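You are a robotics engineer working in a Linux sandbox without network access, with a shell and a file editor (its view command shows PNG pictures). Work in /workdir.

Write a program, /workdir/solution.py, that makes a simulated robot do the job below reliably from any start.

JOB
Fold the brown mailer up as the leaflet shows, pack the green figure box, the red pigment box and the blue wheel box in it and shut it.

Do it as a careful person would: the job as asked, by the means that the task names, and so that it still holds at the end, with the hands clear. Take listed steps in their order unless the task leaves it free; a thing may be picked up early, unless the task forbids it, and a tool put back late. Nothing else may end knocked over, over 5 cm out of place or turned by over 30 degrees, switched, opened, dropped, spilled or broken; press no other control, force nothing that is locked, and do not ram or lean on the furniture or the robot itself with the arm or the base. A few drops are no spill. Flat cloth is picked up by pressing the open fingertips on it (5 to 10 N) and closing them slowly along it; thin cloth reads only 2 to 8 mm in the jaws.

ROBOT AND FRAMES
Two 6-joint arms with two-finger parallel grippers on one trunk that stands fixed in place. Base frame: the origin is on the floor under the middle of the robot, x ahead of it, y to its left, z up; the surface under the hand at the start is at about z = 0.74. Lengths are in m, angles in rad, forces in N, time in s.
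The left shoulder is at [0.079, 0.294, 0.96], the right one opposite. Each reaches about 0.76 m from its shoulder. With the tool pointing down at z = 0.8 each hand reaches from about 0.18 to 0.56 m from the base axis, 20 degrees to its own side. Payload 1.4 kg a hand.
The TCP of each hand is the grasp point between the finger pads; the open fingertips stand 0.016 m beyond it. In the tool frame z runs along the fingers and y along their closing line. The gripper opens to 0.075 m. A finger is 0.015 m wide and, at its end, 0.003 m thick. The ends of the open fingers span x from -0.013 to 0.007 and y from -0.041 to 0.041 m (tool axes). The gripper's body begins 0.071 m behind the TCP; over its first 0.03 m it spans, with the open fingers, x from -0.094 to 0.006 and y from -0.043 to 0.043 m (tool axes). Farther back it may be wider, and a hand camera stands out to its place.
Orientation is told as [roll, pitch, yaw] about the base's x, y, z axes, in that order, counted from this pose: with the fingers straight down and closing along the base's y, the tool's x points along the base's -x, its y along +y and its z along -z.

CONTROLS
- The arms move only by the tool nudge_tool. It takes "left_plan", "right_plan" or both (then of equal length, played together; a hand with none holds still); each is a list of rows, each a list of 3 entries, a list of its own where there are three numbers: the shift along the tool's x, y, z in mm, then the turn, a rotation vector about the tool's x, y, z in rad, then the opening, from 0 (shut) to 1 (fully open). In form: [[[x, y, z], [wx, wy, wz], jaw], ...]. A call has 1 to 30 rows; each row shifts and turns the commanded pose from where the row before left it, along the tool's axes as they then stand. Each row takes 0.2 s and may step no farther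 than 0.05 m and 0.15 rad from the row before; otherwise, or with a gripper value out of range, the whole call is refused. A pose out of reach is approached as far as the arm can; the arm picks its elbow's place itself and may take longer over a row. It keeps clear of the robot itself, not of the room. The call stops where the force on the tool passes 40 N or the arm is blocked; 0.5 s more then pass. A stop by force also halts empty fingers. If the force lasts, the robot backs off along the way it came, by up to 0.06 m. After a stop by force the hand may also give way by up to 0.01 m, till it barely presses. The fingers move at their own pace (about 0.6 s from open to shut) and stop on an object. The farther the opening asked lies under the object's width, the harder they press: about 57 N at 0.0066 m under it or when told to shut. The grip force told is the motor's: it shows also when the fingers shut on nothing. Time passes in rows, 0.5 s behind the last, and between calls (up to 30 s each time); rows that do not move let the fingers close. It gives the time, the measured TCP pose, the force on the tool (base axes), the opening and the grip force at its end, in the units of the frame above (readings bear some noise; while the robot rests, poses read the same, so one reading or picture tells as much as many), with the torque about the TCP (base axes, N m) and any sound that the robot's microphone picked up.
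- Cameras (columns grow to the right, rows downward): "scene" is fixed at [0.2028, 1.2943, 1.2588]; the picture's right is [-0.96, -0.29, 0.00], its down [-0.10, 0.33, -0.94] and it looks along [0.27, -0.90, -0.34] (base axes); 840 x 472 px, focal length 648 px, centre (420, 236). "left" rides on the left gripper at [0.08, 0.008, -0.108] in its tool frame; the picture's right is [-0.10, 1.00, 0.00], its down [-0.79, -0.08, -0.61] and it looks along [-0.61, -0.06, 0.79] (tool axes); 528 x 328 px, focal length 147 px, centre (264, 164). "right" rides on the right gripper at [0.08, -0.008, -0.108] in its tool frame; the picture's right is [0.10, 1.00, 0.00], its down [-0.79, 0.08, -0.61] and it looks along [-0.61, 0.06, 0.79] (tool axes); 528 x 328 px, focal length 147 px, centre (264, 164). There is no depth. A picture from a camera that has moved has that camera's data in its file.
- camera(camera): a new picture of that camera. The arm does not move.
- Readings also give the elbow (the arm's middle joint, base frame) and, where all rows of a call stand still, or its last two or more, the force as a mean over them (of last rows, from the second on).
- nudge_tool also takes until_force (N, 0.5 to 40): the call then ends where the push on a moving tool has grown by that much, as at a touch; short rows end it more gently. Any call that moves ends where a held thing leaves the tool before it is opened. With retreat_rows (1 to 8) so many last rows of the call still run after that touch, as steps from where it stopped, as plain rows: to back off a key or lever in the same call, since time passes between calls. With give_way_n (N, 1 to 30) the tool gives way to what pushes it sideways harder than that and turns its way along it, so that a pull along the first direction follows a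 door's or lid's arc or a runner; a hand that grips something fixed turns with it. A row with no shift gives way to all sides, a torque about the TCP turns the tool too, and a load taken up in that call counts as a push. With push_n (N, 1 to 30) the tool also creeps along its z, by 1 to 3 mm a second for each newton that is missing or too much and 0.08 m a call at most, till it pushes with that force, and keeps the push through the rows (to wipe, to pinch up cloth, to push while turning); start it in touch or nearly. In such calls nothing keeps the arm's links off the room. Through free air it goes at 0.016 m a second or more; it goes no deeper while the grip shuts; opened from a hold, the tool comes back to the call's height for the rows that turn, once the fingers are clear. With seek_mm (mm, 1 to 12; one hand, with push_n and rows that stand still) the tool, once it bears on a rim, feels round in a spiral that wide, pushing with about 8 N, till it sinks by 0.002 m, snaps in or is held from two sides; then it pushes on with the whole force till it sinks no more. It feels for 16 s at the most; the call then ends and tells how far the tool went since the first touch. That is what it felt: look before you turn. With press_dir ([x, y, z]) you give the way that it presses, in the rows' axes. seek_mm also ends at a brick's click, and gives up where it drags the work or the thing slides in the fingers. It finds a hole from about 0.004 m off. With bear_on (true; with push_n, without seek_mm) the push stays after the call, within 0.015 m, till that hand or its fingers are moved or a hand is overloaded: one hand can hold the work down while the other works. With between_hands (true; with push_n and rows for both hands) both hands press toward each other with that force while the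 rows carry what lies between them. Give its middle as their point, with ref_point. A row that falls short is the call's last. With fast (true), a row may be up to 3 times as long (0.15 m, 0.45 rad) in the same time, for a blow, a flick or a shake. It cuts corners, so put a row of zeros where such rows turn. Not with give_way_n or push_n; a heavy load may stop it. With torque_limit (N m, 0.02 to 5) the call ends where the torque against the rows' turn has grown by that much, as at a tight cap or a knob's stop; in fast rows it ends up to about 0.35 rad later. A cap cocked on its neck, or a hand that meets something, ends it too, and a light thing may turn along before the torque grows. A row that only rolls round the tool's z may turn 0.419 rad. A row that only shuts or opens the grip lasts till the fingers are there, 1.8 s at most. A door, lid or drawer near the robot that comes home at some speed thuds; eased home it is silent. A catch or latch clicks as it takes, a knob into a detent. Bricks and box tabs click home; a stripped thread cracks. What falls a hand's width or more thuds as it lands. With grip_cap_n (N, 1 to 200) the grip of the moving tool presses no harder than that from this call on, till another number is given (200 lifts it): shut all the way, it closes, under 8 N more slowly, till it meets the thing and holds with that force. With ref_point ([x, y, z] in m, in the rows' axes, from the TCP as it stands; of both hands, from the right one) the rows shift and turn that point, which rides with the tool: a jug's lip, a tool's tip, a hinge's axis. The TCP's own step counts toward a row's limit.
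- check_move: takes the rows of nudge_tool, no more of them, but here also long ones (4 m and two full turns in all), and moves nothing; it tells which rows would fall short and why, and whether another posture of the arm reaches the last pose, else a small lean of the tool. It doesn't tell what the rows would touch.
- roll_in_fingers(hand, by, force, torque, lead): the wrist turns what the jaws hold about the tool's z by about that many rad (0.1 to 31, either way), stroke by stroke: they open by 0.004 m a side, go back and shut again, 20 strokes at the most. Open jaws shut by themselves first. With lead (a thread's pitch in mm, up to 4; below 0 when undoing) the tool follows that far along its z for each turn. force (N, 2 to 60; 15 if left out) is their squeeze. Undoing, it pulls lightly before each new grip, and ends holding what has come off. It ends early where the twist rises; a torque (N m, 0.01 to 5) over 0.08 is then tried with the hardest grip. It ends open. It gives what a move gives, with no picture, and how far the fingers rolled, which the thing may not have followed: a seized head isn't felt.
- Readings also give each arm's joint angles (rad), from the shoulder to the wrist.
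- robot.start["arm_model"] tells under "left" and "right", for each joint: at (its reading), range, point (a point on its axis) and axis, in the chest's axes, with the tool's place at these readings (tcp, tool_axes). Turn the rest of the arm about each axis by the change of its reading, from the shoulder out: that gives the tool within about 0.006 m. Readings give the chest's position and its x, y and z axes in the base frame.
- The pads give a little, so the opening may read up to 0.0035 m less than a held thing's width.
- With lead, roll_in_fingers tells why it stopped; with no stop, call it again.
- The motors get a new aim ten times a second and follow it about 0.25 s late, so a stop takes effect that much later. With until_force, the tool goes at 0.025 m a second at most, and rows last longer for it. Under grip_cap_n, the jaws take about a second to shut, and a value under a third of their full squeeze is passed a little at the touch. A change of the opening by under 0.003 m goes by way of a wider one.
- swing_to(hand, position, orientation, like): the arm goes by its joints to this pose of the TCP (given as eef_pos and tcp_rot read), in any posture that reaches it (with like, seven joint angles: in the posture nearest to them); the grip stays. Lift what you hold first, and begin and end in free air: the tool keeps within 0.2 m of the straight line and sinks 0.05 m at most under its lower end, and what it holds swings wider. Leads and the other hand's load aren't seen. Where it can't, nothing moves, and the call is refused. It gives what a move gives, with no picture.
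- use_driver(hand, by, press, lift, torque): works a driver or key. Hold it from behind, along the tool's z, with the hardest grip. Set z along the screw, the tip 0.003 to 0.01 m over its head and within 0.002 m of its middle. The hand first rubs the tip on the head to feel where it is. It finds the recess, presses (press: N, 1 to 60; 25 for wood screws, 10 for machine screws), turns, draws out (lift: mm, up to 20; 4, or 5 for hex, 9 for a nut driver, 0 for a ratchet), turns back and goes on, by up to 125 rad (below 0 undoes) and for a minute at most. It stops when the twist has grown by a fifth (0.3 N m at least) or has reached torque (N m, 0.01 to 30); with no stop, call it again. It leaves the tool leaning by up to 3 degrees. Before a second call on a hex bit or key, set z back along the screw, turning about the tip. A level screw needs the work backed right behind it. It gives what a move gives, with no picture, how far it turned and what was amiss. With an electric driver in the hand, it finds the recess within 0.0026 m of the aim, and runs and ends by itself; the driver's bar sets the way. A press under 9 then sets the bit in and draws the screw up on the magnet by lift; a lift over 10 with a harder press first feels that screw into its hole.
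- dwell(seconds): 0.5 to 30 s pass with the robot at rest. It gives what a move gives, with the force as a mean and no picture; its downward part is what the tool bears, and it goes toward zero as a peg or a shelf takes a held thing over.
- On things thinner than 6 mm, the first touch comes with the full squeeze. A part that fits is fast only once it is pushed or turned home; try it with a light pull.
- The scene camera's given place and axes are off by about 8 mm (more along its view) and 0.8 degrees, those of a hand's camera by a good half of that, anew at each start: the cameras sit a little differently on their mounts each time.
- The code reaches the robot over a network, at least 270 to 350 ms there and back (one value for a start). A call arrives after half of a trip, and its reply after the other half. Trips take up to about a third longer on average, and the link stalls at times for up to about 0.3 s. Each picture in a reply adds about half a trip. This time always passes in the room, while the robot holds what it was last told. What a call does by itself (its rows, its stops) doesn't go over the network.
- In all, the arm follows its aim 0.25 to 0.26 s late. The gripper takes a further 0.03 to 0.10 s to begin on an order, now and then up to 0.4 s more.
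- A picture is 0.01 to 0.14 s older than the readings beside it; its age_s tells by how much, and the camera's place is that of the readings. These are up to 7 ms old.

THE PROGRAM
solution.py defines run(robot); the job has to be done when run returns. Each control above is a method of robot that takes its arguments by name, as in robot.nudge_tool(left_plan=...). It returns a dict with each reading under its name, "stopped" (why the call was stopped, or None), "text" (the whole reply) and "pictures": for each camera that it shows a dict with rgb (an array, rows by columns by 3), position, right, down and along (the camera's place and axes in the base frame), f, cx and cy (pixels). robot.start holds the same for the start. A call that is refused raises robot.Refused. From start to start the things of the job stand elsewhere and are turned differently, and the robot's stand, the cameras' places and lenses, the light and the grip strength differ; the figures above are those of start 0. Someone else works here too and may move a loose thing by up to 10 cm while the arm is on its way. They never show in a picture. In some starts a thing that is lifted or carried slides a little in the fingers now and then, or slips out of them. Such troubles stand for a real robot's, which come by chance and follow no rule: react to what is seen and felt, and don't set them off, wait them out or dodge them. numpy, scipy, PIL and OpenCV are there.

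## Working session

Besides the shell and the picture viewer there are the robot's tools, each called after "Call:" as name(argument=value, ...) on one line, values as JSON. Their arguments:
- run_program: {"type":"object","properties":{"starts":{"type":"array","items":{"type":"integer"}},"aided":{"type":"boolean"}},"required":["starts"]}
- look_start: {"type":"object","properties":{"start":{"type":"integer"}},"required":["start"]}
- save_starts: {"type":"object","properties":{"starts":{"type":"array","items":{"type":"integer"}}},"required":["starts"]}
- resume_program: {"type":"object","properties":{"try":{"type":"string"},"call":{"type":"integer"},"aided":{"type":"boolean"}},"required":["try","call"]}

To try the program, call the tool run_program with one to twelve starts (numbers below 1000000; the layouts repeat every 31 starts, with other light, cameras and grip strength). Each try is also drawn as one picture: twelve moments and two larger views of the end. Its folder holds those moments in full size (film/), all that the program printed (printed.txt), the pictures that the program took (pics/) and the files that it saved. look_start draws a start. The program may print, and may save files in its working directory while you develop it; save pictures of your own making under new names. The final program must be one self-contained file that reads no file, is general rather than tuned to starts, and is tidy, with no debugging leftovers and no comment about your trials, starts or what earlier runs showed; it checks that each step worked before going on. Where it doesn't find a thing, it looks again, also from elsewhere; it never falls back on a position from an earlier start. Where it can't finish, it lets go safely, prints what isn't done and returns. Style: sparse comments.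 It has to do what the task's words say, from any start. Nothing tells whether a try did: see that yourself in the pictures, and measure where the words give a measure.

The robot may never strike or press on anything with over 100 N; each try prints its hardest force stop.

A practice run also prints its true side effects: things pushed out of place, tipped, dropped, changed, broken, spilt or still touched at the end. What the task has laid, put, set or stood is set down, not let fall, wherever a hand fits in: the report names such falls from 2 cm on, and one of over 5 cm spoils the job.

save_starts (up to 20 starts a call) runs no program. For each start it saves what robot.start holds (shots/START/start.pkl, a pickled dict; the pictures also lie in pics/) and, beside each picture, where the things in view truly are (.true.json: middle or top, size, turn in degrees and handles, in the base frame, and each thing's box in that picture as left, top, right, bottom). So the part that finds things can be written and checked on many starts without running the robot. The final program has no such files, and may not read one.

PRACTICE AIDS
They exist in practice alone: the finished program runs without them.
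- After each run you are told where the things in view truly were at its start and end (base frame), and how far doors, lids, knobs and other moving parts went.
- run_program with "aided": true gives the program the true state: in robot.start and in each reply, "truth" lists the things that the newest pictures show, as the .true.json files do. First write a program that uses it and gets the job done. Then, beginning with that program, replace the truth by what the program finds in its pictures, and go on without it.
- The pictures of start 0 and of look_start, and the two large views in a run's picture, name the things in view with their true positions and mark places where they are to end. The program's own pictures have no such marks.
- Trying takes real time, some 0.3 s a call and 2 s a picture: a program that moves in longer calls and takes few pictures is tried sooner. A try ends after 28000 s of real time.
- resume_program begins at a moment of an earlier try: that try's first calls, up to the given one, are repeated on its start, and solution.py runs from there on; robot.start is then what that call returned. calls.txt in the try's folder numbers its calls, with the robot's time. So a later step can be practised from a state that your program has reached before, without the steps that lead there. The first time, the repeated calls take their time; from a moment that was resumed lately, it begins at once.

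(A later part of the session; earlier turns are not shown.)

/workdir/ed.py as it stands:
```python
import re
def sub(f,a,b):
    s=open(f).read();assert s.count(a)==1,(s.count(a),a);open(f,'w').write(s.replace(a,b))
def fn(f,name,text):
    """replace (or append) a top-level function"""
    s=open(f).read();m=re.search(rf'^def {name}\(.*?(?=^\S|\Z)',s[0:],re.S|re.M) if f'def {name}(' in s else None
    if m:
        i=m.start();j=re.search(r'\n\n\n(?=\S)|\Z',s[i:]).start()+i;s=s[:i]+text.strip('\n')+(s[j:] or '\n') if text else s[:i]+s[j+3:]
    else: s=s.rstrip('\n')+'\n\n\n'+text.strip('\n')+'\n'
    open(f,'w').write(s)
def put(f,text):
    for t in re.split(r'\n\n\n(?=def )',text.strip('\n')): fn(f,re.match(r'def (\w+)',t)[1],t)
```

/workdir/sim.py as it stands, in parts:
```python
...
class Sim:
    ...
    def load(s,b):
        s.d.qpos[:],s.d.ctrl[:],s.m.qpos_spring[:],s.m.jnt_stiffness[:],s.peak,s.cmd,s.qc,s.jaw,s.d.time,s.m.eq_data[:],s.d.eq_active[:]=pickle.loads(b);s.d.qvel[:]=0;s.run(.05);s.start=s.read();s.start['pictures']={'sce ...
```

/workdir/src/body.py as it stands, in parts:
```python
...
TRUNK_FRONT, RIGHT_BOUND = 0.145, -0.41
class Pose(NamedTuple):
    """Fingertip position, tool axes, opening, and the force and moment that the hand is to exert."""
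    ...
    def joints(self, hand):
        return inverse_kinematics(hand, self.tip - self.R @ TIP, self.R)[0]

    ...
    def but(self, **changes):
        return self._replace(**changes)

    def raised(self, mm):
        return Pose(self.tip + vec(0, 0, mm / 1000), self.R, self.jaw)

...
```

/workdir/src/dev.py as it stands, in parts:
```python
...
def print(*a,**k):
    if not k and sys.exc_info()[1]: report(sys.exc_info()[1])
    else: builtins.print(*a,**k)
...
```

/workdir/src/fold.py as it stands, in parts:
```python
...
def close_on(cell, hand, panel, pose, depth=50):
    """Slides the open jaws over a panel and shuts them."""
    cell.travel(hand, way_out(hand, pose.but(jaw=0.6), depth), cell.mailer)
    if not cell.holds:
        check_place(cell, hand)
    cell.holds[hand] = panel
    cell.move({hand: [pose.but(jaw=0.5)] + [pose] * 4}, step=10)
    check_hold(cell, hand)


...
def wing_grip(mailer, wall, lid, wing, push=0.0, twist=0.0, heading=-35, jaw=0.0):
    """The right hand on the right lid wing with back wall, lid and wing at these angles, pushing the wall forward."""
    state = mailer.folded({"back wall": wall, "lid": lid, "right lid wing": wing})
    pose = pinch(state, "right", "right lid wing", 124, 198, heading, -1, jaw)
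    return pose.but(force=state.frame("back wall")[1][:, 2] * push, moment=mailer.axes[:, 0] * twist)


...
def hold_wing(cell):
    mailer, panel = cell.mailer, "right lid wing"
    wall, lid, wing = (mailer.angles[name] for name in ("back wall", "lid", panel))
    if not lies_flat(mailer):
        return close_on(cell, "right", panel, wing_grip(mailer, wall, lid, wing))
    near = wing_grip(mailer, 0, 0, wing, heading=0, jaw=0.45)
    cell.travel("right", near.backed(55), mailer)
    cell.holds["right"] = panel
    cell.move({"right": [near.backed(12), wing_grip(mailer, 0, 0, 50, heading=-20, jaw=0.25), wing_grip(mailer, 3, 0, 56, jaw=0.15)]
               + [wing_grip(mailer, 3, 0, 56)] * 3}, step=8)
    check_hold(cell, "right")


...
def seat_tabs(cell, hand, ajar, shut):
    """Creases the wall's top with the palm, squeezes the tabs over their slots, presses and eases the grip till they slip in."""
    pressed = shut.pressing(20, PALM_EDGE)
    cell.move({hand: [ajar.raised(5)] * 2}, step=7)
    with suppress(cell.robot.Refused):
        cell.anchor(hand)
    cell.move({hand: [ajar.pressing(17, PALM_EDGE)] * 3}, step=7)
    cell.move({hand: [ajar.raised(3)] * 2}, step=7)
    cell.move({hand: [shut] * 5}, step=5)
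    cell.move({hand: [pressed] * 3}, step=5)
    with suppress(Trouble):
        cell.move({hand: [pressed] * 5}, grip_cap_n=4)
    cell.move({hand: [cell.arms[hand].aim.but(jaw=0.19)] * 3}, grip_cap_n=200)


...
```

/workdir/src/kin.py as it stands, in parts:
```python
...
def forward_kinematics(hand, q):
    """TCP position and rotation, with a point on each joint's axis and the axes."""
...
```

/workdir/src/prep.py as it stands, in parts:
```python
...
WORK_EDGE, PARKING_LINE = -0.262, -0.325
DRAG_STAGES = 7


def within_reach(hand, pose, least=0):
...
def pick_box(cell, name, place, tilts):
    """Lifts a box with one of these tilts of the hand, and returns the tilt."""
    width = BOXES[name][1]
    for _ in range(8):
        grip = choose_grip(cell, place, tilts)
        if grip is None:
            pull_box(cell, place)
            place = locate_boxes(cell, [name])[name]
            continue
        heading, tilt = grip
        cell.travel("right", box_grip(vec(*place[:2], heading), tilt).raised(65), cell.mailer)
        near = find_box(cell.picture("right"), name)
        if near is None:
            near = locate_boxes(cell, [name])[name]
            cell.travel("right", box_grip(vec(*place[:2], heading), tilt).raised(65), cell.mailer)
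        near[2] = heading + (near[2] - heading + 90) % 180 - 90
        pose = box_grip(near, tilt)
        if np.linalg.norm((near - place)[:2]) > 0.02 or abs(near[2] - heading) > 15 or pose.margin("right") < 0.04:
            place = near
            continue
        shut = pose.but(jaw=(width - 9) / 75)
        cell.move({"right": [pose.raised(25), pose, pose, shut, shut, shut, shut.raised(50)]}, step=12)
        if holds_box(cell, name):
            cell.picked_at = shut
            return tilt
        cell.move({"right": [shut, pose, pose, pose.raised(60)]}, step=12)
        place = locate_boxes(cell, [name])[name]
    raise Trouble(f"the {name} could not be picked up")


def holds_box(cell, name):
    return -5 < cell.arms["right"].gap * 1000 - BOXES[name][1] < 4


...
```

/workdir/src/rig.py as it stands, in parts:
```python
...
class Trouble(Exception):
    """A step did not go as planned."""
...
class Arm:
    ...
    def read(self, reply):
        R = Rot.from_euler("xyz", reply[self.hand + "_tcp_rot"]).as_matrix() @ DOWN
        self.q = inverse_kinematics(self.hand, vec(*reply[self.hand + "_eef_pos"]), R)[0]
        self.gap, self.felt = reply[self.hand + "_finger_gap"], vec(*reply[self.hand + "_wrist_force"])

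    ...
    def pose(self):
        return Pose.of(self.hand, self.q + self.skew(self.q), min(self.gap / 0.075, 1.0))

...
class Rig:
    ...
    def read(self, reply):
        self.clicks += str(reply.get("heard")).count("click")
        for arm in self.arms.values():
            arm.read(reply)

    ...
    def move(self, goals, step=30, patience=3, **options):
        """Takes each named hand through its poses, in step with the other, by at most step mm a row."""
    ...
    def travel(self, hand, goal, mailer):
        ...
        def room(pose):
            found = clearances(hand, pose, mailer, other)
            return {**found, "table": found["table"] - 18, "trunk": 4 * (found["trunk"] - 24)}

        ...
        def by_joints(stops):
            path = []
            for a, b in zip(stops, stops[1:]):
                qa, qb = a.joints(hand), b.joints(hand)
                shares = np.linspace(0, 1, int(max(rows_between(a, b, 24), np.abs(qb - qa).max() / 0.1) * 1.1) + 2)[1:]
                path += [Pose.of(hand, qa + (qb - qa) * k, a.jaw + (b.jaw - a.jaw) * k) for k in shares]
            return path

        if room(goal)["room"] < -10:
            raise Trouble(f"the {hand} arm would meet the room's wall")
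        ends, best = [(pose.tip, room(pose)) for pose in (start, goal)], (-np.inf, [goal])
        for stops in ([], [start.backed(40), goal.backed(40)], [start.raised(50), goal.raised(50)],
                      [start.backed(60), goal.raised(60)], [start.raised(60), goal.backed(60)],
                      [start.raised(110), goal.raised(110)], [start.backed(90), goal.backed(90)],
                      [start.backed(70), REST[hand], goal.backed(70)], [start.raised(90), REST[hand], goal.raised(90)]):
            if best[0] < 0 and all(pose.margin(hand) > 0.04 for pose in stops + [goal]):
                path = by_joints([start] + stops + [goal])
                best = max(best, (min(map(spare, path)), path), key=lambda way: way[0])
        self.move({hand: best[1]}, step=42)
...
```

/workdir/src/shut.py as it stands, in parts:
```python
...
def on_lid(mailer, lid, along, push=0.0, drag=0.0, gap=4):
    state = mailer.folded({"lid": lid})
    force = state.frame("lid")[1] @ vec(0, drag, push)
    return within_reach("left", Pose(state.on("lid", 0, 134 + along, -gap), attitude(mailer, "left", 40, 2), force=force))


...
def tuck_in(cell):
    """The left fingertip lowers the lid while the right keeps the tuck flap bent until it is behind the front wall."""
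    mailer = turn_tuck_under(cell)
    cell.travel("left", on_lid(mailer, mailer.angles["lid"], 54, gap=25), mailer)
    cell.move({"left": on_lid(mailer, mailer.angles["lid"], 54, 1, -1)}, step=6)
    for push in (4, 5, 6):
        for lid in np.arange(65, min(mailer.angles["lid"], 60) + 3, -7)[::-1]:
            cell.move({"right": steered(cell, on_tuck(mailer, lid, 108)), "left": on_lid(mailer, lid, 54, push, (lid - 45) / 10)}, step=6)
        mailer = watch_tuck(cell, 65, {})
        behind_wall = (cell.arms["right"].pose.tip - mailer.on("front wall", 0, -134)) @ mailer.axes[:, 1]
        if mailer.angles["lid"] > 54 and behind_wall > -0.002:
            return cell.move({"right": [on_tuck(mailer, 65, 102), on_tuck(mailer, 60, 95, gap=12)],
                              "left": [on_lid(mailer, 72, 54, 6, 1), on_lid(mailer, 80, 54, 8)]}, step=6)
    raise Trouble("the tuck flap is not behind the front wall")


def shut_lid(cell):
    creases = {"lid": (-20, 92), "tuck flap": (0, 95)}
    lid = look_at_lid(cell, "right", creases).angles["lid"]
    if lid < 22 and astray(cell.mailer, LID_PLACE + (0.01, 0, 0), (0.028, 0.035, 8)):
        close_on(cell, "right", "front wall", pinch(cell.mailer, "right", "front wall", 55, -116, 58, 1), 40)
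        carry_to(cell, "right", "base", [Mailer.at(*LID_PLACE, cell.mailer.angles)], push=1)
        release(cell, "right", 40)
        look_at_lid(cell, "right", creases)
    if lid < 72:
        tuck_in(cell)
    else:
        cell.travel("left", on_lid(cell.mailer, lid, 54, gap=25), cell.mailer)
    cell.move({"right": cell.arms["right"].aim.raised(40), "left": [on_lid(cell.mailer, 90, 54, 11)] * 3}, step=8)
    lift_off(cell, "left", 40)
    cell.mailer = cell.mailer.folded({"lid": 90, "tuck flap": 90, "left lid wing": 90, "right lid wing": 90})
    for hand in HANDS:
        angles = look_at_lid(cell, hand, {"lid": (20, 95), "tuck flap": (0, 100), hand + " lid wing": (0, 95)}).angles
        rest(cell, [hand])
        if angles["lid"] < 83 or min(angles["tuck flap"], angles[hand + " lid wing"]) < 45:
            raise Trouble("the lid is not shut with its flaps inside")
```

View /workdir/v/a.png

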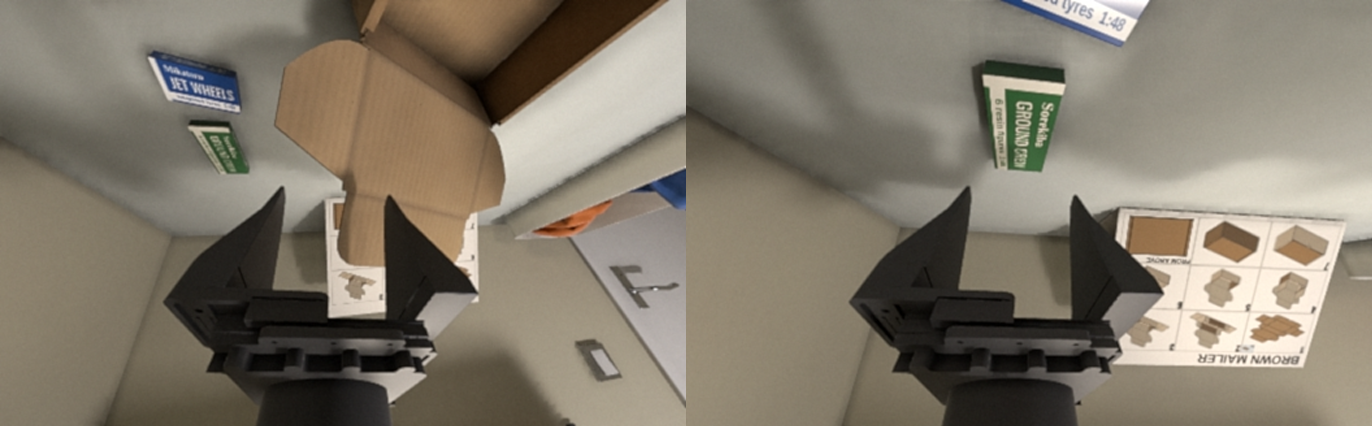

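```bash
cd /workdir && python - <<'E'
from ed import *
sub('src/rig.py','''        if room(goal)["room"] < -10:
            raise Trouble(f"the {hand} arm would meet the room's wall")
''','''        elbow = forward_kinematics(hand, goal.joints(hand))[2][2]
        if elbow[1] < RIGHT_BOUND + 0.03:
            raise Trouble("the elbow would meet the room's wall")
''')
sub('src/prep.py','''        cell.move({"right": [pose.raised(25), pose, pose, shut, shut, shut, shut.raised(50)]}, step=12)
''','''        cell.move({"right": [pose.raised(25), pose, pose] + [shut] * 6 + [shut.raised(50)]}, step=12, grip_cap_n=BOX_GRIP)
''')
sub('src/prep.py','DRAG_STAGES = 7\n','DRAG_STAGES = 7\nBOX_GRIP, FULL_GRIP = 16, 200\n')
sub('src/prep.py','return -5 < cell','return -6.5 < cell')
sub('src/fold.py','[pose.but(jaw=0.5)] + [pose] * 4}, step=10)','[pose.but(jaw=0.5)] + [pose] * 4}, step=10, grip_cap_n=FULL_GRIP)')
sub('src/fold.py','[wing_grip(mailer, 3, 0, 56)] * 3}, step=8)','[wing_grip(mailer, 3, 0, 56)] * 3}, step=8, grip_cap_n=FULL_GRIP)')
sub('src/fold.py','grip_cap_n=200','grip_cap_n=FULL_GRIP')
sub('src/shut.py','[on_lid(mailer, 72, 54, 6, 1), on_lid(mailer, 80, 54, 8)]','[on_lid(mailer, 72, 54, 6, 2.5), on_lid(mailer, 80, 54, 9, 2.5)]')
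sub('src/shut.py','on_lid(cell.mailer, 90, 54, 11)','on_lid(cell.mailer, 90, 54, 12, 5)')
E
cat > t1.py <<'E'
exec(open('/workdir/lib.py').read())
for d in sorted(glob.glob('runs/127*')):
    C=pickle.load(open(d+'/calls.pkl','rb'))
    print(d[-3:],sorted({(round(r['right_finger_gap']*1e3),round(r['right_finger_force'])) for n,r,a in C if r['right_finger_force']>5 and r['right_finger_gap']>.03})[::3],round(min(r['right_elbow'][1] for n,r,a in C),3), max(np.linalg.norm(forward_kinematics('right',Pose(*a['right']).joints('right'))[2][2]-r['right_elbow']) for n,r,a in C[5:40]).round(3))
E
python t1.py; for d in runs/127*; do sed -n '/^== roll_sider/,/^== 6/p' $d/log.txt | grep -m1 '^release L' | cut -c1-90; done; grep -l crack runs/*/log.txt; ./x 'chain(c,7,10,tries=1)' -r 127_start137:7
```

```text
132 [(44, 51)] -0.331 0.004
133 [(44, 55), (49, 47), (52, 49)] -0.328 0.003
134 [(44, 56), (49, 48), (53, 56)] -0.333 0.005
135 [(44, 52), (53, 47)] -0.338 0.063
136 [(44, 52), (52, 52)] -0.322 0.007
137 [(49, 36), (50, 35), (50, 38), (50, 47)] -0.325 0.006
138 [(44, 48), (49, 44)] -0.327 0.004
139 [(44, 49)] -0.329 0.004
140 [(44, 54), (49, 48), (52, 56)] -0.331 0.003
141 [(44, 50), (49, 43)] -0.321 0.011
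release L-85,-14,79 e-1,1,2 F0,1,-1 g34 low:0 fw:84 lbe:72
release L-85,-12,76 e-1,2,-0 F1,1,-1 g34 fw:84 lbe:72
release L-89,-13,78 e-3,-0,-0 F1,1,-1 g34 fw:84 low:0 lbe:72
release L-86,-15,77 e-1,1,-0 F1,1,0 g34 fw:84 low:0 lbe:72
release L-99,-36,43 e-17,-23,-35 F0,1,-0 g34 lbe:72 low:0 M:453,75,-81,0
release L-86,-15,78 e0,1,1 F1,1,-1 g34 fw:84 lbe:72
release L-86,-14,78 e1,1,-1 F0,1,-0 g34 fw:84 low:0 lbe:72
release L-103,-40,51 e-15,-22,-25 F0,2,-1 g34 fw:84 low:-0 lbe:72 M:453,62,-84,2
release L-85,-14,80 e1,-0,-0 F1,1,-1 g34 fw:84 low:0 lbe:72
release L-89,-14,77 e1,1,-0 F1,2,-1 g34 fw:84 lbe:71
runs/127_start137/log.txt
resume 127_start137 323
```

```bash
cd /workdir && for s in 136 139 140; do sed -n '/^== roll_sider/,/^== 6/p' runs/127_start$s/log.txt | grep -B9 -m1 '^release L' | cut -c1-130; echo; done
```

```text
seat_tabs R89,21,34 e-5,-1,4 F1,-5,22 g31 
seat_tabs R92,20,33 e-1,-2,-0 F-1,-2,3 g31 
seat_tabs R100,19,36 e1,-3,-4 F-2,3,-4 g8.4 rwt:70 riw:110
seat_tabs R97,21,37 e-2,-1,-2 F-2,1,13 g8.4 
 TXT heard: click, click
seat_tabs R97,22,36 e-2,-0,-4 F-0,1,12 g9.6 rwt:80 riw:100
seat_tabs R97,20,34 e-3,-2,-5 F-2,1,14 g14 rwt:89 riw:90
roll_side R98,19,34 e-1,-3,-6 F-1,1,7 g14 M:457,73,-83,0
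carry_to L-96,49,22 e-7,2,-3 F-0,-5,10 g2 lbe:98 bw:84
release L-99,-36,43 e-17,-23,-35 F0,1,-0 g34 lbe:72 low:0 M:453,75,-81,0

seat_tabs R98,23,34 e-2,1,1 F-1,2,-0 g8.5 riw:111 rwt:69 rlw:5
seat_tabs R95,26,38 e-4,4,5 F-1,-1,22 g8.5 
seat_tabs R95,26,38 e-4,4,4 F-2,-2,19 g9.2 riw:104 rwt:76
 TXT heard: click, click
seat_tabs R94,26,37 e-5,4,3 F-1,-1,20 g14 riw:90 rwt:90
roll_side R95,26,35 e-4,4,2 F1,-2,11 g14 
 TXT left hand out of reach, approached as far as the arm can: row 2 (row 2: the arm would meet the other arm; short by 0.006 m an
carry_to L-99,45,23 e-4,2,-2 F-1,-1,6 g2 R97,22,33 e-3,0,-1 F-3,1,16 g14 bw:84 lbe:96
carry_to L-99,45,23 e-4,2,-2 F-1,-1,6 g2 
release L-103,-40,51 e-15,-22,-25 F0,2,-1 g34 fw:84 low:-0 lbe:72 M:453,62,-84,2

seat_tabs R89,25,35 e-5,3,5 F2,-4,22 g31 riw:68 rwt:88
seat_tabs R91,23,33 e-3,1,-0 F-1,1,0 g31 
seat_tabs R94,22,33 e-5,-0,-6 F3,-1,-1 g18 riw:85 rwt:83 M:452,67,-89,0
seat_tabs R97,24,36 e-2,2,-3 F-1,3,14 g8.4 riw:106 rwt:74
seat_tabs R97,24,36 e-2,2,-3 F-2,3,13 g9.2 riw:103 rwt:78
 TXT heard: click, click
seat_tabs R96,23,34 e-3,1,-5 F-2,1,15 g14 riw:89 rwt:90
roll_side R98,22,33 e-2,0,-6 F-1,1,5 g14 
carry_to L-97,49,29 e-3,5,3 F-1,0,-1 g2 bw:84 lbe:98
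release L-85,-14,80 e1,-0,-0 F1,1,-1 g34 fw:84 low:0 lbe:72
```

Call:
resume_program(try="127_start137", call=323, aided=true)

```text
start 137: the program ran to its end; ended at 1110 s after 138 calls; force stops 0; side effects: none; picture: runs/128_start137/film.png
truly, at the start (base frame, m): brown mailer middle [0.357, 0.067, 0.741], turned -85.0 degrees; green figure box middle [0.551, -0.179, 0.748], turned 102.0 degrees; brown mailer inside top [0.361, 0.068, 0.743], turned -85.0 degrees; red pigment box middle [0.419, -0.333, 0.748], turned -78.0 degrees; blue wheel box middle [0.527, -0.309, 0.748], turned 80.0 degrees; brown mailer front wall middle [0.259, 0.059, 0.741], turned to 0.0 degrees (shut 90.0, open 0.0); brown mailer left outer wall middle [0.345, 0.207, 0.741], turned to 0.0 degrees (shut 90.0, open 0.0); brown mailer left front ear middle [0.25, 0.187, 0.741], turned to -0.0 degrees (shut 90.0, open 0.0); brown mailer back wall middle [0.454, 0.075, 0.741], turned to -0.0 degrees (shut 90.0, open 0.0); brown mailer right front ear middle [0.27, -0.068, 0.741], turned to -0.0 degrees (shut 90.0, open 0.0); brown mailer right outer wall middle [0.368, -0.072, 0.741], turned to 0.0 degrees (shut 90.0, open 0.0); brown mailer left wall top middle [0.342, 0.247, 0.741], turned to 0.0 degrees (shut 90.0, open 0.0); brown mailer left back ear middle [0.443, 0.202, 0.741], turned to 0.0 degrees (shut 90.0, open 0.0); brown mailer right inner wall middle [0.374, -0.151, 0.741], turned to 0.0 degrees (shut 90.0, open 0.0); brown mailer right back ear middle [0.463, -0.052, 0.741], turned to 0.0 degrees (shut 90.0, open 0.0); brown mailer right wall top middle [0.371, -0.112, 0.741], turned to 0.0 degrees (shut 90.0, open 0.0)
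truly, at the end (base frame, m): brown mailer right wall top middle [0.411, -0.101, 0.815], turned to 84.2 degrees (shut 90.0, open 0.0); brown mailer right front ear middle [0.373, -0.1, 0.779], turned to 89.5 degrees (shut 90.0, open 0.0); brown mailer right outer wall middle [0.411, -0.104, 0.778], turned to 89.6 degrees (shut 90.0, open 0.0); brown mailer right inner wall middle [0.411, -0.097, 0.779], turned to 95.3 degrees (shut 90.0, open 0.0); brown mailer left wall top middle [0.414, 0.099, 0.815], turned to 84.2 degrees (shut 90.0, open 0.0); brown mailer lid middle [0.42, -0.001, 0.812], turned to 97.1 degrees (shut 90.0, open 0.0); brown mailer left front ear middle [0.376, 0.1, 0.779], turned to 89.5 degrees (shut 90.0, open 0.0); brown mailer left outer wall middle [0.414, 0.103, 0.778], turned to 89.6 degrees (shut 90.0, open 0.0); brown mailer left inner wall middle [0.414, 0.096, 0.779], turned to 95.2 degrees (shut 90.0, open 0.0); brown mailer left lid wing middle [0.423, 0.091, 0.785], turned to 89.2 degrees (shut 90.0, open 0.0); brown mailer left back ear middle [0.451, 0.099, 0.779], turned to 89.5 degrees (shut 90.0, open 0.0); brown mailer front wall middle [0.347, 0.0, 0.778], turned to 83.9 degrees (shut 90.0, open 0.0); brown mailer tuck flap middle [0.357, 0.0, 0.777], turned to 81.9 degrees (shut 90.0, open 0.0); brown mailer back wall middle [0.477, -0.002, 0.778], turned to 85.1 degrees (shut 90.0, open 0.0)
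truly, parts that move: brown mailer front wall turns from 90 (shut) to 0 (open) degrees: 0 at the start, 0 to 89.2 on the way, 83.9 at the end; brown mailer left outer wall turns from 90 (shut) to 0 (open) degrees: 0 at the start, 0 to 90.1 on the way, 89.6 at the end; brown mailer left front ear turns from 90 (shut) to 0 (open) degrees: -0 at the start, -0 to 167 on the way, 89.5 at the end; brown mailer back wall turns from 90 (shut) to 0 (open) degrees: -0 at the start, -0.2 to 147 on the way, 85.1 at the end; brown mailer right front ear turns from 90 (shut) to 0 (open) degrees: -0 at the start, -0 to 168.1 on the way, 89.5 at the end; brown mailer right outer wall turns from 90 (shut) to 0 (open) degrees: 0 at the start, 0 to 90 on the way, 89.6 at the end; brown mailer left wall top turns from 90 (shut) to 0 (open) degrees: 0 at the start, 0 to 88.1 on the way, 84.2 at the end; brown mailer left back ear turns from 90 (shut) to 0 (open) degrees: 0 at the start, -10.7 to 121.4 on the way, 89.5 at the end
```

```bash
cd /workdir && ./lg 200 | grep -E 'pick_box|pack_box|TXT|TROUBLE|##|shut_lid' | cut -c1-130
```

```text
pick_box R217,303,48 e3,-3,-7 F0,-1,-0 g52 GRE:629,-327,794,0,1
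pack_box R226,39,68 e1,-1,-2 F0,-0,-0 g52 GRE:375,-241,814,69,0
pack_box R19,-9,94 e4,1,-3 F1,-1,-0 g52 GRE:404,-31,838,69,1
pack_box R17,-2,103 e2,0,-2 F-1,-0,-2 g62 GRE:407,-30,751,69,0
pick_box R301,111,54 e4,-3,-1 F-0,-0,-1 g50 RED:414,-335,798,-78,0
pack_box R226,38,67 e1,-2,-3 F-0,0,1 g50 RED:371,-245,813,69,0
pack_box R18,-12,94 e3,-2,-3 F3,-0,-1 g50 RED:398,-33,838,69,1
pack_box R19,-3,102 e4,-1,-3 F1,-1,-0 g57 RED:404,-35,767,69,0
pick_box R237,203,52 e3,-3,-3 F0,0,-0 g45 BLU:524,-309,798,79,0
pack_box R226,37,68 e1,-3,-2 F-1,0,0 g45 BLU:371,-243,815,-111,0
pack_box R17,-13,95 e2,-3,-2 F2,-0,-1 g45 BLU:397,-31,840,-111,1
pack_box R17,-2,101 e2,-0,-4 F-0,-0,-1 g53 BLU:404,-33,783,-111,0
## 7 418,-20,-110 fw:84 bw:84 l:-29 lfe:90 lbe:90 low:90 lwt:84 liw:95 rfe:90 rbe:90 rlw:12 row:90 rwt:84 riw:95
## 8 417,-4,-91 l:4 tf:50 llw:88 rlw:87
shut_lid L-2,-5,76 e-2,-15,-4 F-3,4,14 R1,-71,141 e1,-1,-1 F-1,-1,-0 
## 9 412,-1,-91 l:97 tf:82
```

```bash
cd /workdir && cat parts; cat final; cat x; wc -l src/*.py; cat src/shut.py
```

```text
kin card body see rig track prep fold pack shut steps
#!/bin/sh
cd /workdir; for p in $(cat parts); do cat src/$p.py; done > solution.py
#!/usr/bin/env python
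"""./x 'body of main(c)' [-r RUN:mark] [-s fn,fn] [-d dry args...]"""
import sys,os,glob,pickle,base64
a=sys.argv[1:];dry=a[a.index('-d')+1:] if '-d' in a else None;a=a[:a.index('-d')] if dry is not None else a;R=None
if '-r' in a:
    run,m=a[a.index('-r')+1].split(':');d=glob.glob(f'runs/{run}*')[0];m,*at=m.split('@');n,st=pickle.load(open(d+'/marks.pkl','rb'))[m]
    if at:
        n=int(at[0]);s=pickle.loads(st);s['aims']=[x[2] for x in pickle.load(open(d+'/calls.pkl','rb')) if x[0]<=n][-1];st=pickle.dumps(s)
    R=(n,base64.b64encode(st));print('resume',d[5:],n)
S=[s[:12] for s in a[a.index('-s')+1].split(',')] if '-s' in a else []
src=''.join(open(f'src/{f}.py').read() for f in open('parts').read().split()+['dev'])
open('solution.py','w').write(src+f'RESUME={R}\nSPLIT={S}\ndef main(c):\n    '+a[0].replace('\n','\n    ')+'\n')
if dry is not None: os.execvp('python',['python','dry.py']+dry)
    92 src/body.py
    92 src/card.py
    24 src/clear.py
   117 src/dev.py
   107 src/dev0.py
    56 src/dev1.py
    12 src/dev2.py
   399 src/fold.py
    86 src/kin.py
    46 src/pack.py
   240 src/prep.py
   156 src/rig.py
   242 src/see.py
   157 src/shut.py
    66 src/steps.py
   121 src/track.py
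  2013 total


LID_PLACE = vec(0.424, 0.0, -90)


def wing_stroke(mailer, hand, end=172):
    """The fingertip's way from behind a lid wing round to its front, folding it flat on the lid."""
    wing = hand + " lid wing"
    angles, outs, forwards = np.transpose(((0, 58, 2), (45, 50, 30), (90, 42, 46), (135, 25, 56), (172, 10, 58)))

    def behind(angle, w=142, gap=5):
        state = mailer.folded({wing: angle})
        R = attitude(mailer, hand, np.interp(angle, angles, outs), np.interp(angle, angles, forwards))
        push = state.frame(wing)[1][:, 2] * np.interp(angle, (0, 50, 150, 172), (0, 2.5, 3, 6)) * (gap == 5)
        return within_reach(hand, Pose(state.on(wing, -SIDE[hand] * w, 209, -gap), R, force=push))

    start = mailer.angles[wing]
    return [behind(start, 180, 20), behind(start, 146, 16)] + [behind(angle) for angle in np.linspace(start, end, 11)]


def above_side(mailer, hand):
    return finger(mailer, hand, 190, 0, 175, 45, 20)


def look_at_lid(cell, hand, creases):
    cell.travel(hand, above_side(cell.mailer, hand), cell.mailer)
    return cell.observe([hand, "scene"], creases, mm=10)


def hold_lid(cell):
    """The right hand takes the lid at its corner, stands it upright and turns the tray square to the robot."""
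    mailer = look_at_lid(cell, "right", {"lid": (-50, 30)})
    close_on(cell, "right", "lid", pinch(mailer, "right", "lid", 68, 241, -25, -1), 60)
    stages = ((mailer.place, -5), (LID_PLACE, 0), (LID_PLACE, 20), (LID_PLACE, -3))
    carry_to(cell, "right", "lid", [Mailer.at(*place, mailer.angles).folded({"lid": lid}) for place, lid in stages], push=3)
    carry_to(cell, "right", "lid", [cell.mailer], push=6)


def hold_tuck(cell, hand):
    mailer = look_at_lid(cell, hand, {"tuck flap": (-15, 75)})
    pose = pinch(mailer, hand, "tuck flap", 66, 292, -12, -1)
    close_on(cell, hand, "tuck flap", pose)
    cell.move({hand: pose.pressing(7)})


def fold_wing(cell, hand):
    wing = hand + " lid wing"
    mailer = look_at_lid(cell, hand, {wing: (-20, 110)})
    for enough in (85, 83, 80):
        stroke = wing_stroke(mailer, hand)
        cell.travel(hand, stroke[0], mailer)
        cell.move({hand: stroke + [stroke[-1].raised(0), stroke[-2].backed(70)]}, step=10)
        check_hold(cell, OTHER[hand])
        cell.mailer = mailer.folded({wing: 90})
        mailer = look_at_lid(cell, hand, {wing: (0, 100)})
        if mailer.angles[wing] > enough:
            return
    raise Trouble(f"the {wing} does not stay folded")


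def bend_tuck(cell, hand):
    """Creases the held tuck flap; with the lid leaning back, the push down keeps the tray from tipping."""
    mailer = cell.mailer
    stages = ((-14, 9), (-29, 27), (-32, 104), (-24, 75), (0, 62))
    carry_to(cell, hand, "tuck flap", [mailer.folded({"lid": lid, "tuck flap": tuck}) for lid, tuck in stages], push=10)
    release(cell, hand)
    if look_at_lid(cell, hand, {"tuck flap": (0, 90)}).angles["tuck flap"] < 30:
        raise Trouble("the tuck flap does not stay bent")


def fold_lid_flaps(cell):
    hold_lid(cell)
    if cell.mailer.angles["left lid wing"] < 85:
        fold_wing(cell, "left")
    hold_tuck(cell, "left")
    release(cell, "right")
    if cell.mailer.angles["right lid wing"] < 85:
        fold_wing(cell, "right")
    rest(cell, ["right"])
    bend_tuck(cell, "left")
    rest(cell, ["left"])


def on_tuck(mailer, lid, tuck, gap=5):
    tip = mailer.folded({"lid": lid, "tuck flap": tuck}).on("tuck flap", 0, 299, -gap)
    return within_reach("right", Pose(tip, attitude(mailer, "right", 32, np.interp(lid + tuck, (70, 120, 170), (25, 35, 52)))))


def on_lid(mailer, lid, along, push=0.0, drag=0.0, gap=4):
    state = mailer.folded({"lid": lid})
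    force = state.frame("lid")[1] @ vec(0, drag, push)
    return within_reach("left", Pose(state.on("lid", 0, 134 + along, -gap), attitude(mailer, "left", 40, 2), force=force))


def steered(cell, pose):
    """The pose with the force added that the right fingertip has been lacking so far."""
    arm = cell.arms["right"]
    return pose.but(force=np.clip(arm.aim.force + 200 * (arm.aim.tip - arm.pose.tip), -7, 7))


def watch_tuck(cell, lid, creases):
    cell.mailer = cell.mailer.folded({"lid": lid, "tuck flap": 105})
    return cell.observe(["right", "scene"], {"lid": (5, 85), **creases}, mm=10)


def turn_tuck_under(cell):
    """The right fingertip draws the lid forward and bends the tuck flap under, bearing down so steeply that the tray stays put."""
    mailer = cell.mailer
    start = mailer.angles["lid"], mailer.angles["tuck flap"]
    lid = max(start[0] + 5, 31)
    cell.travel("right", on_tuck(mailer, *start, gap=30), mailer)
    cell.move({"right": [on_tuck(mailer, *stage).pressing(1) for stage in np.linspace(start, (lid, start[1] + 12), 5)]}, step=8)
    for tucks in (np.linspace(start[1] + 12, 110, 5)[1:], (112, 114), (116, 118)):
        for tuck in tucks:
            cell.move({"right": steered(cell, on_tuck(mailer, 31, tuck))}, step=8)
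        mailer = watch_tuck(cell, 30, {"tuck flap": (60, 130)})
        if mailer.angles["tuck flap"] > 97:
            return mailer
    raise Trouble("the tuck flap did not bend under")


def tuck_in(cell):
    """The left fingertip lowers the lid while the right keeps the tuck flap bent until it is behind the front wall."""
    mailer = turn_tuck_under(cell)
    cell.travel("left", on_lid(mailer, mailer.angles["lid"], 54, gap=25), mailer)
    cell.move({"left": on_lid(mailer, mailer.angles["lid"], 54, 1, -1)}, step=6)
    for push in (4, 5, 6):
        for lid in np.arange(65, min(mailer.angles["lid"], 60) + 3, -7)[::-1]:
            cell.move({"right": steered(cell, on_tuck(mailer, lid, 108)), "left": on_lid(mailer, lid, 54, push, (lid - 45) / 10)}, step=6)
        mailer = watch_tuck(cell, 65, {})
        behind_wall = (cell.arms["right"].pose.tip - mailer.on("front wall", 0, -134)) @ mailer.axes[:, 1]
        if mailer.angles["lid"] > 54 and behind_wall > -0.002:
            return cell.move({"right": [on_tuck(mailer, 65, 102), on_tuck(mailer, 60, 95, gap=12)],
                              "left": [on_lid(mailer, 72, 54, 6, 2.5), on_lid(mailer, 80, 54, 9, 2.5)]}, step=6)
    raise Trouble("the tuck flap is not behind the front wall")


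def shut_lid(cell):
    creases = {"lid": (-20, 92), "tuck flap": (0, 95)}
    lid = look_at_lid(cell, "right", creases).angles["lid"]
    if lid < 22 and astray(cell.mailer, LID_PLACE + (0.01, 0, 0), (0.028, 0.035, 8)):
        close_on(cell, "right", "front wall", pinch(cell.mailer, "right", "front wall", 55, -116, 58, 1), 40)
        carry_to(cell, "right", "base", [Mailer.at(*LID_PLACE, cell.mailer.angles)], push=1)
        release(cell, "right", 40)
        look_at_lid(cell, "right", creases)
    if lid < 72:
        tuck_in(cell)
    else:
        cell.travel("left", on_lid(cell.mailer, lid, 54, gap=25), cell.mailer)
    cell.move({"right": cell.arms["right"].aim.raised(40), "left": [on_lid(cell.mailer, 90, 54, 12, 5)] * 3}, step=8)
    lift_off(cell, "left", 40)
    cell.mailer = cell.mailer.folded({"lid": 90, "tuck flap": 90, "left lid wing": 90, "right lid wing": 90})
    for hand in HANDS:
        angles = look_at_lid(cell, hand, {"lid": (20, 95), "tuck flap": (0, 100), hand + " lid wing": (0, 95)}).angles
        rest(cell, [hand])
        if angles["lid"] < 83 or min(angles["tuck flap"], angles[hand + " lid wing"]) < 45:
            raise Trouble("the lid is not shut with its flaps inside")
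```

```bash
cd /workdir && cat src/steps.py; diff bak/src_122/shut.py src/shut.py | head -300
```

```text
STEPS = (("find the mailer", survey), ("move the boxes aside", clear_boxes), ("slide the mailer into reach", place_blank),
         ("fold the back wall up", fold_back_wall), ("fold the front wall up", fold_front_wall),
         ("fold and lock the right side", build_right_side), ("fold and lock the left side", build_left_side),
         ("pack the boxes", pack_boxes), ("fold the lid's wings and tuck flap", fold_lid_flaps), ("shut the lid", shut_lid))
CREASE_SPANS = {"back wall": (0, 95), "front wall": (0, 88), "lid": (-55, 92), "tuck flap": (-15, 100), "outer wall": (0, 90),
                "inner wall": (0, 100), "wall top": (0, 90), "front ear": (-30, 110), "back ear": (-30, 110), "lid wing": (0, 100)}
ATTEMPTS = 4


def put_box_back(cell):
    arm, down = cell.arms["right"], cell.picked_at
    if down is not None and abs(arm.aim.jaw - down.jaw) < 1e-6 and arm.pose.jaw > down.jaw + 0.04:
        cell.travel("right", down.raised(50), cell.mailer)
        cell.move({"right": [down] * 2 + [down.but(jaw=1.0)] * 2}, step=12)


def let_go(cell):
    """Frees both hands, a holding one last, and brings them to rest."""
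    with suppress(Trouble, cell.robot.Refused):
        put_box_back(cell)
    for hand in sorted(HANDS, key=lambda hand: hand in cell.holds):
        arm = cell.arms[hand]
        with suppress(Trouble, cell.robot.Refused):
            release(cell, hand, 60, min(1.0, arm.pose.jaw + 0.4) if arm.gap > 0.001 else 0.0)
        with suppress(Trouble, cell.robot.Refused):
            rest(cell, [hand])
    cell.holds.clear()


def take_stock(cell):
    """Measures the mailer's place and every crease that can still move."""
    rest(cell)
    mailer = cell.mailer = Mailer.at(*cell.mailer.place, cell.mailer.angles)
    spans = {name: span for name in PANELS for kind, span in CREASE_SPANS.items() if name.endswith(kind) and name not in cell.locked}
    sprung = [mailer.folded({"back wall": wall, "lid": lid}) for wall, lid in ((0, 0), (5, 45), (60, -30)) if not cell.locked]
    cell.observe(["scene", "left", "right"], {name: span for name, span in spans.items() if name in CREASE_SPANS},
                 mm=15, degrees=8, options=[mailer] + sprung)
    squared = Mailer.at(*np.clip(cell.mailer.place, (0.4, -0.1, -105), (0.5, 0.15, -75)))
    for hand in HANDS:
        cell.travel(hand, above_side(squared, hand), cell.mailer)
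        cell.observe([hand, "scene"], {name: span for name, span in spans.items() if name.startswith(hand)}, mm=10)
        rest(cell, [hand])


def attempt(cell, task, step):
    for count in range(ATTEMPTS):
        try:
            if count and step not in (survey, clear_boxes, place_blank):
                take_stock(cell)
            step(cell)
            return True
        except (Trouble, cell.robot.Refused) as trouble:
            print(f"Could not {task}: {trouble}")
            let_go(cell)
    return False


def run(robot):
    cell = Cell(robot)
    for number, (task, step) in enumerate(STEPS):
        if not attempt(cell, task, step):
            print("Not done: " + "; ".join(task for task, _ in STEPS[number:]))
            return
    print("The mailer is folded, packed and shut.")
101,103c101,103
< def watch_tuck(cell, lid, tuck):
<     cell.mailer = cell.mailer.folded({"lid": lid, "tuck flap": tuck})
<     return cell.observe(["right", "scene"], {"lid": (20, 85), "tuck flap": (40, 130)}, mm=10)
---
> def watch_tuck(cell, lid, creases):
>     cell.mailer = cell.mailer.folded({"lid": lid, "tuck flap": 105})
>     return cell.observe(["right", "scene"], {"lid": (5, 85), **creases}, mm=10)
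107c107
<     """The right fingertip draws the lid halfway down and bends the tuck flap under; the left keeps the tray from sliding."""
---
>     """The right fingertip draws the lid forward and bends the tuck flap under, bearing down so steeply that the tray stays put."""
110c110
<     lid = max(start[0], 42)
---
>     lid = max(start[0] + 5, 31)
113,117c113
<     cell.mailer = mailer.folded({"lid": lid, "tuck flap": start[1] + 12})
<     cell.travel("left", on_lid(mailer, lid, 14, gap=25), cell.mailer)
<     cell.move({"left": [on_lid(mailer, lid, 12), on_lid(mailer, lid, 12, 3.5, -1)]}, step=8)
<     lid = max(lid - 6, 42)
<     for tucks in ((80, 92, 102, 108), (108, 110), (112, 114)):
---
>     for tucks in (np.linspace(start[1] + 12, 110, 5)[1:], (112, 114), (116, 118)):
119,121c115,117
<             cell.move({"right": steered(cell, on_tuck(mailer, lid, tuck)), "left": on_lid(mailer, lid + 2, 12, 5.5)}, step=8)
<         mailer = watch_tuck(cell, lid, 105)
<         if mailer.angles["tuck flap"] > 100:
---
>             cell.move({"right": steered(cell, on_tuck(mailer, 31, tuck))}, step=8)
>         mailer = watch_tuck(cell, 30, {"tuck flap": (60, 130)})
>         if mailer.angles["tuck flap"] > 97:
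127c123
<     """Lowers the lid with the tuck flap held bent until it is behind the front wall."""
---
>     """The left fingertip lowers the lid while the right keeps the tuck flap bent until it is behind the front wall."""
129,135c125,135
<     for lid, along in zip(np.linspace(min(mailer.angles["lid"], 52), 65, 5)[1:], (20, 32, 44, 54)):
<         cell.move({"right": steered(cell, on_tuck(mailer, lid, 108)), "left": on_lid(mailer, lid, along, 4.3, 2.5)}, step=6)
<     mailer = watch_tuck(cell, 65, 105)
<     if mailer.on("tuck flap", 0, 320) @ mailer.axes[:, 1] < mailer.on("front wall", 0, -134) @ mailer.axes[:, 1]:
<         raise Trouble("the tuck flap is not behind the front wall")
<     cell.move({"right": [on_tuck(mailer, 65, 100), on_tuck(mailer, 60, 95, gap=12)],
<                "left": [on_lid(mailer, 72, 54, 6, 1), on_lid(mailer, 80, 54, 8)]}, step=6)
---
>     cell.travel("left", on_lid(mailer, mailer.angles["lid"], 54, gap=25), mailer)
>     cell.move({"left": on_lid(mailer, mailer.angles["lid"], 54, 1, -1)}, step=6)
>     for push in (4, 5, 6):
>         for lid in np.arange(65, min(mailer.angles["lid"], 60) + 3, -7)[::-1]:
>             cell.move({"right": steered(cell, on_tuck(mailer, lid, 108)), "left": on_lid(mailer, lid, 54, push, (lid - 45) / 10)}, step=6)
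>         mailer = watch_tuck(cell, 65, {})
>         behind_wall = (cell.arms["right"].pose.tip - mailer.on("front wall", 0, -134)) @ mailer.axes[:, 1]
>         if mailer.angles["lid"] > 54 and behind_wall > -0.002:
>             return cell.move({"right": [on_tuck(mailer, 65, 102), on_tuck(mailer, 60, 95, gap=12)],
>                               "left": [on_lid(mailer, 72, 54, 6, 2.5), on_lid(mailer, 80, 54, 9, 2.5)]}, step=6)
>     raise Trouble("the tuck flap is not behind the front wall")
141,143c141,144
<     if lid < 25 and astray(cell.mailer, LID_PLACE, (0.016, 0.03, 7)):
<         hold_side(cell, "right", LID_PLACE + (0.01, 0, 0), -28)
<         release(cell, "right", 70)
---
>     if lid < 22 and astray(cell.mailer, LID_PLACE + (0.01, 0, 0), (0.028, 0.035, 8)):
>         close_on(cell, "right", "front wall", pinch(cell.mailer, "right", "front wall", 55, -116, 58, 1), 40)
>         carry_to(cell, "right", "base", [Mailer.at(*LID_PLACE, cell.mailer.angles)], push=1)
>         release(cell, "right", 40)
149c150
<     cell.move({"right": cell.arms["right"].aim.raised(40), "left": [on_lid(cell.mailer, 90, 54, 11)] * 3}, step=8)
---
>     cell.move({"right": cell.arms["right"].aim.raised(40), "left": [on_lid(cell.mailer, 90, 54, 12, 5)] * 3}, step=8)
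```

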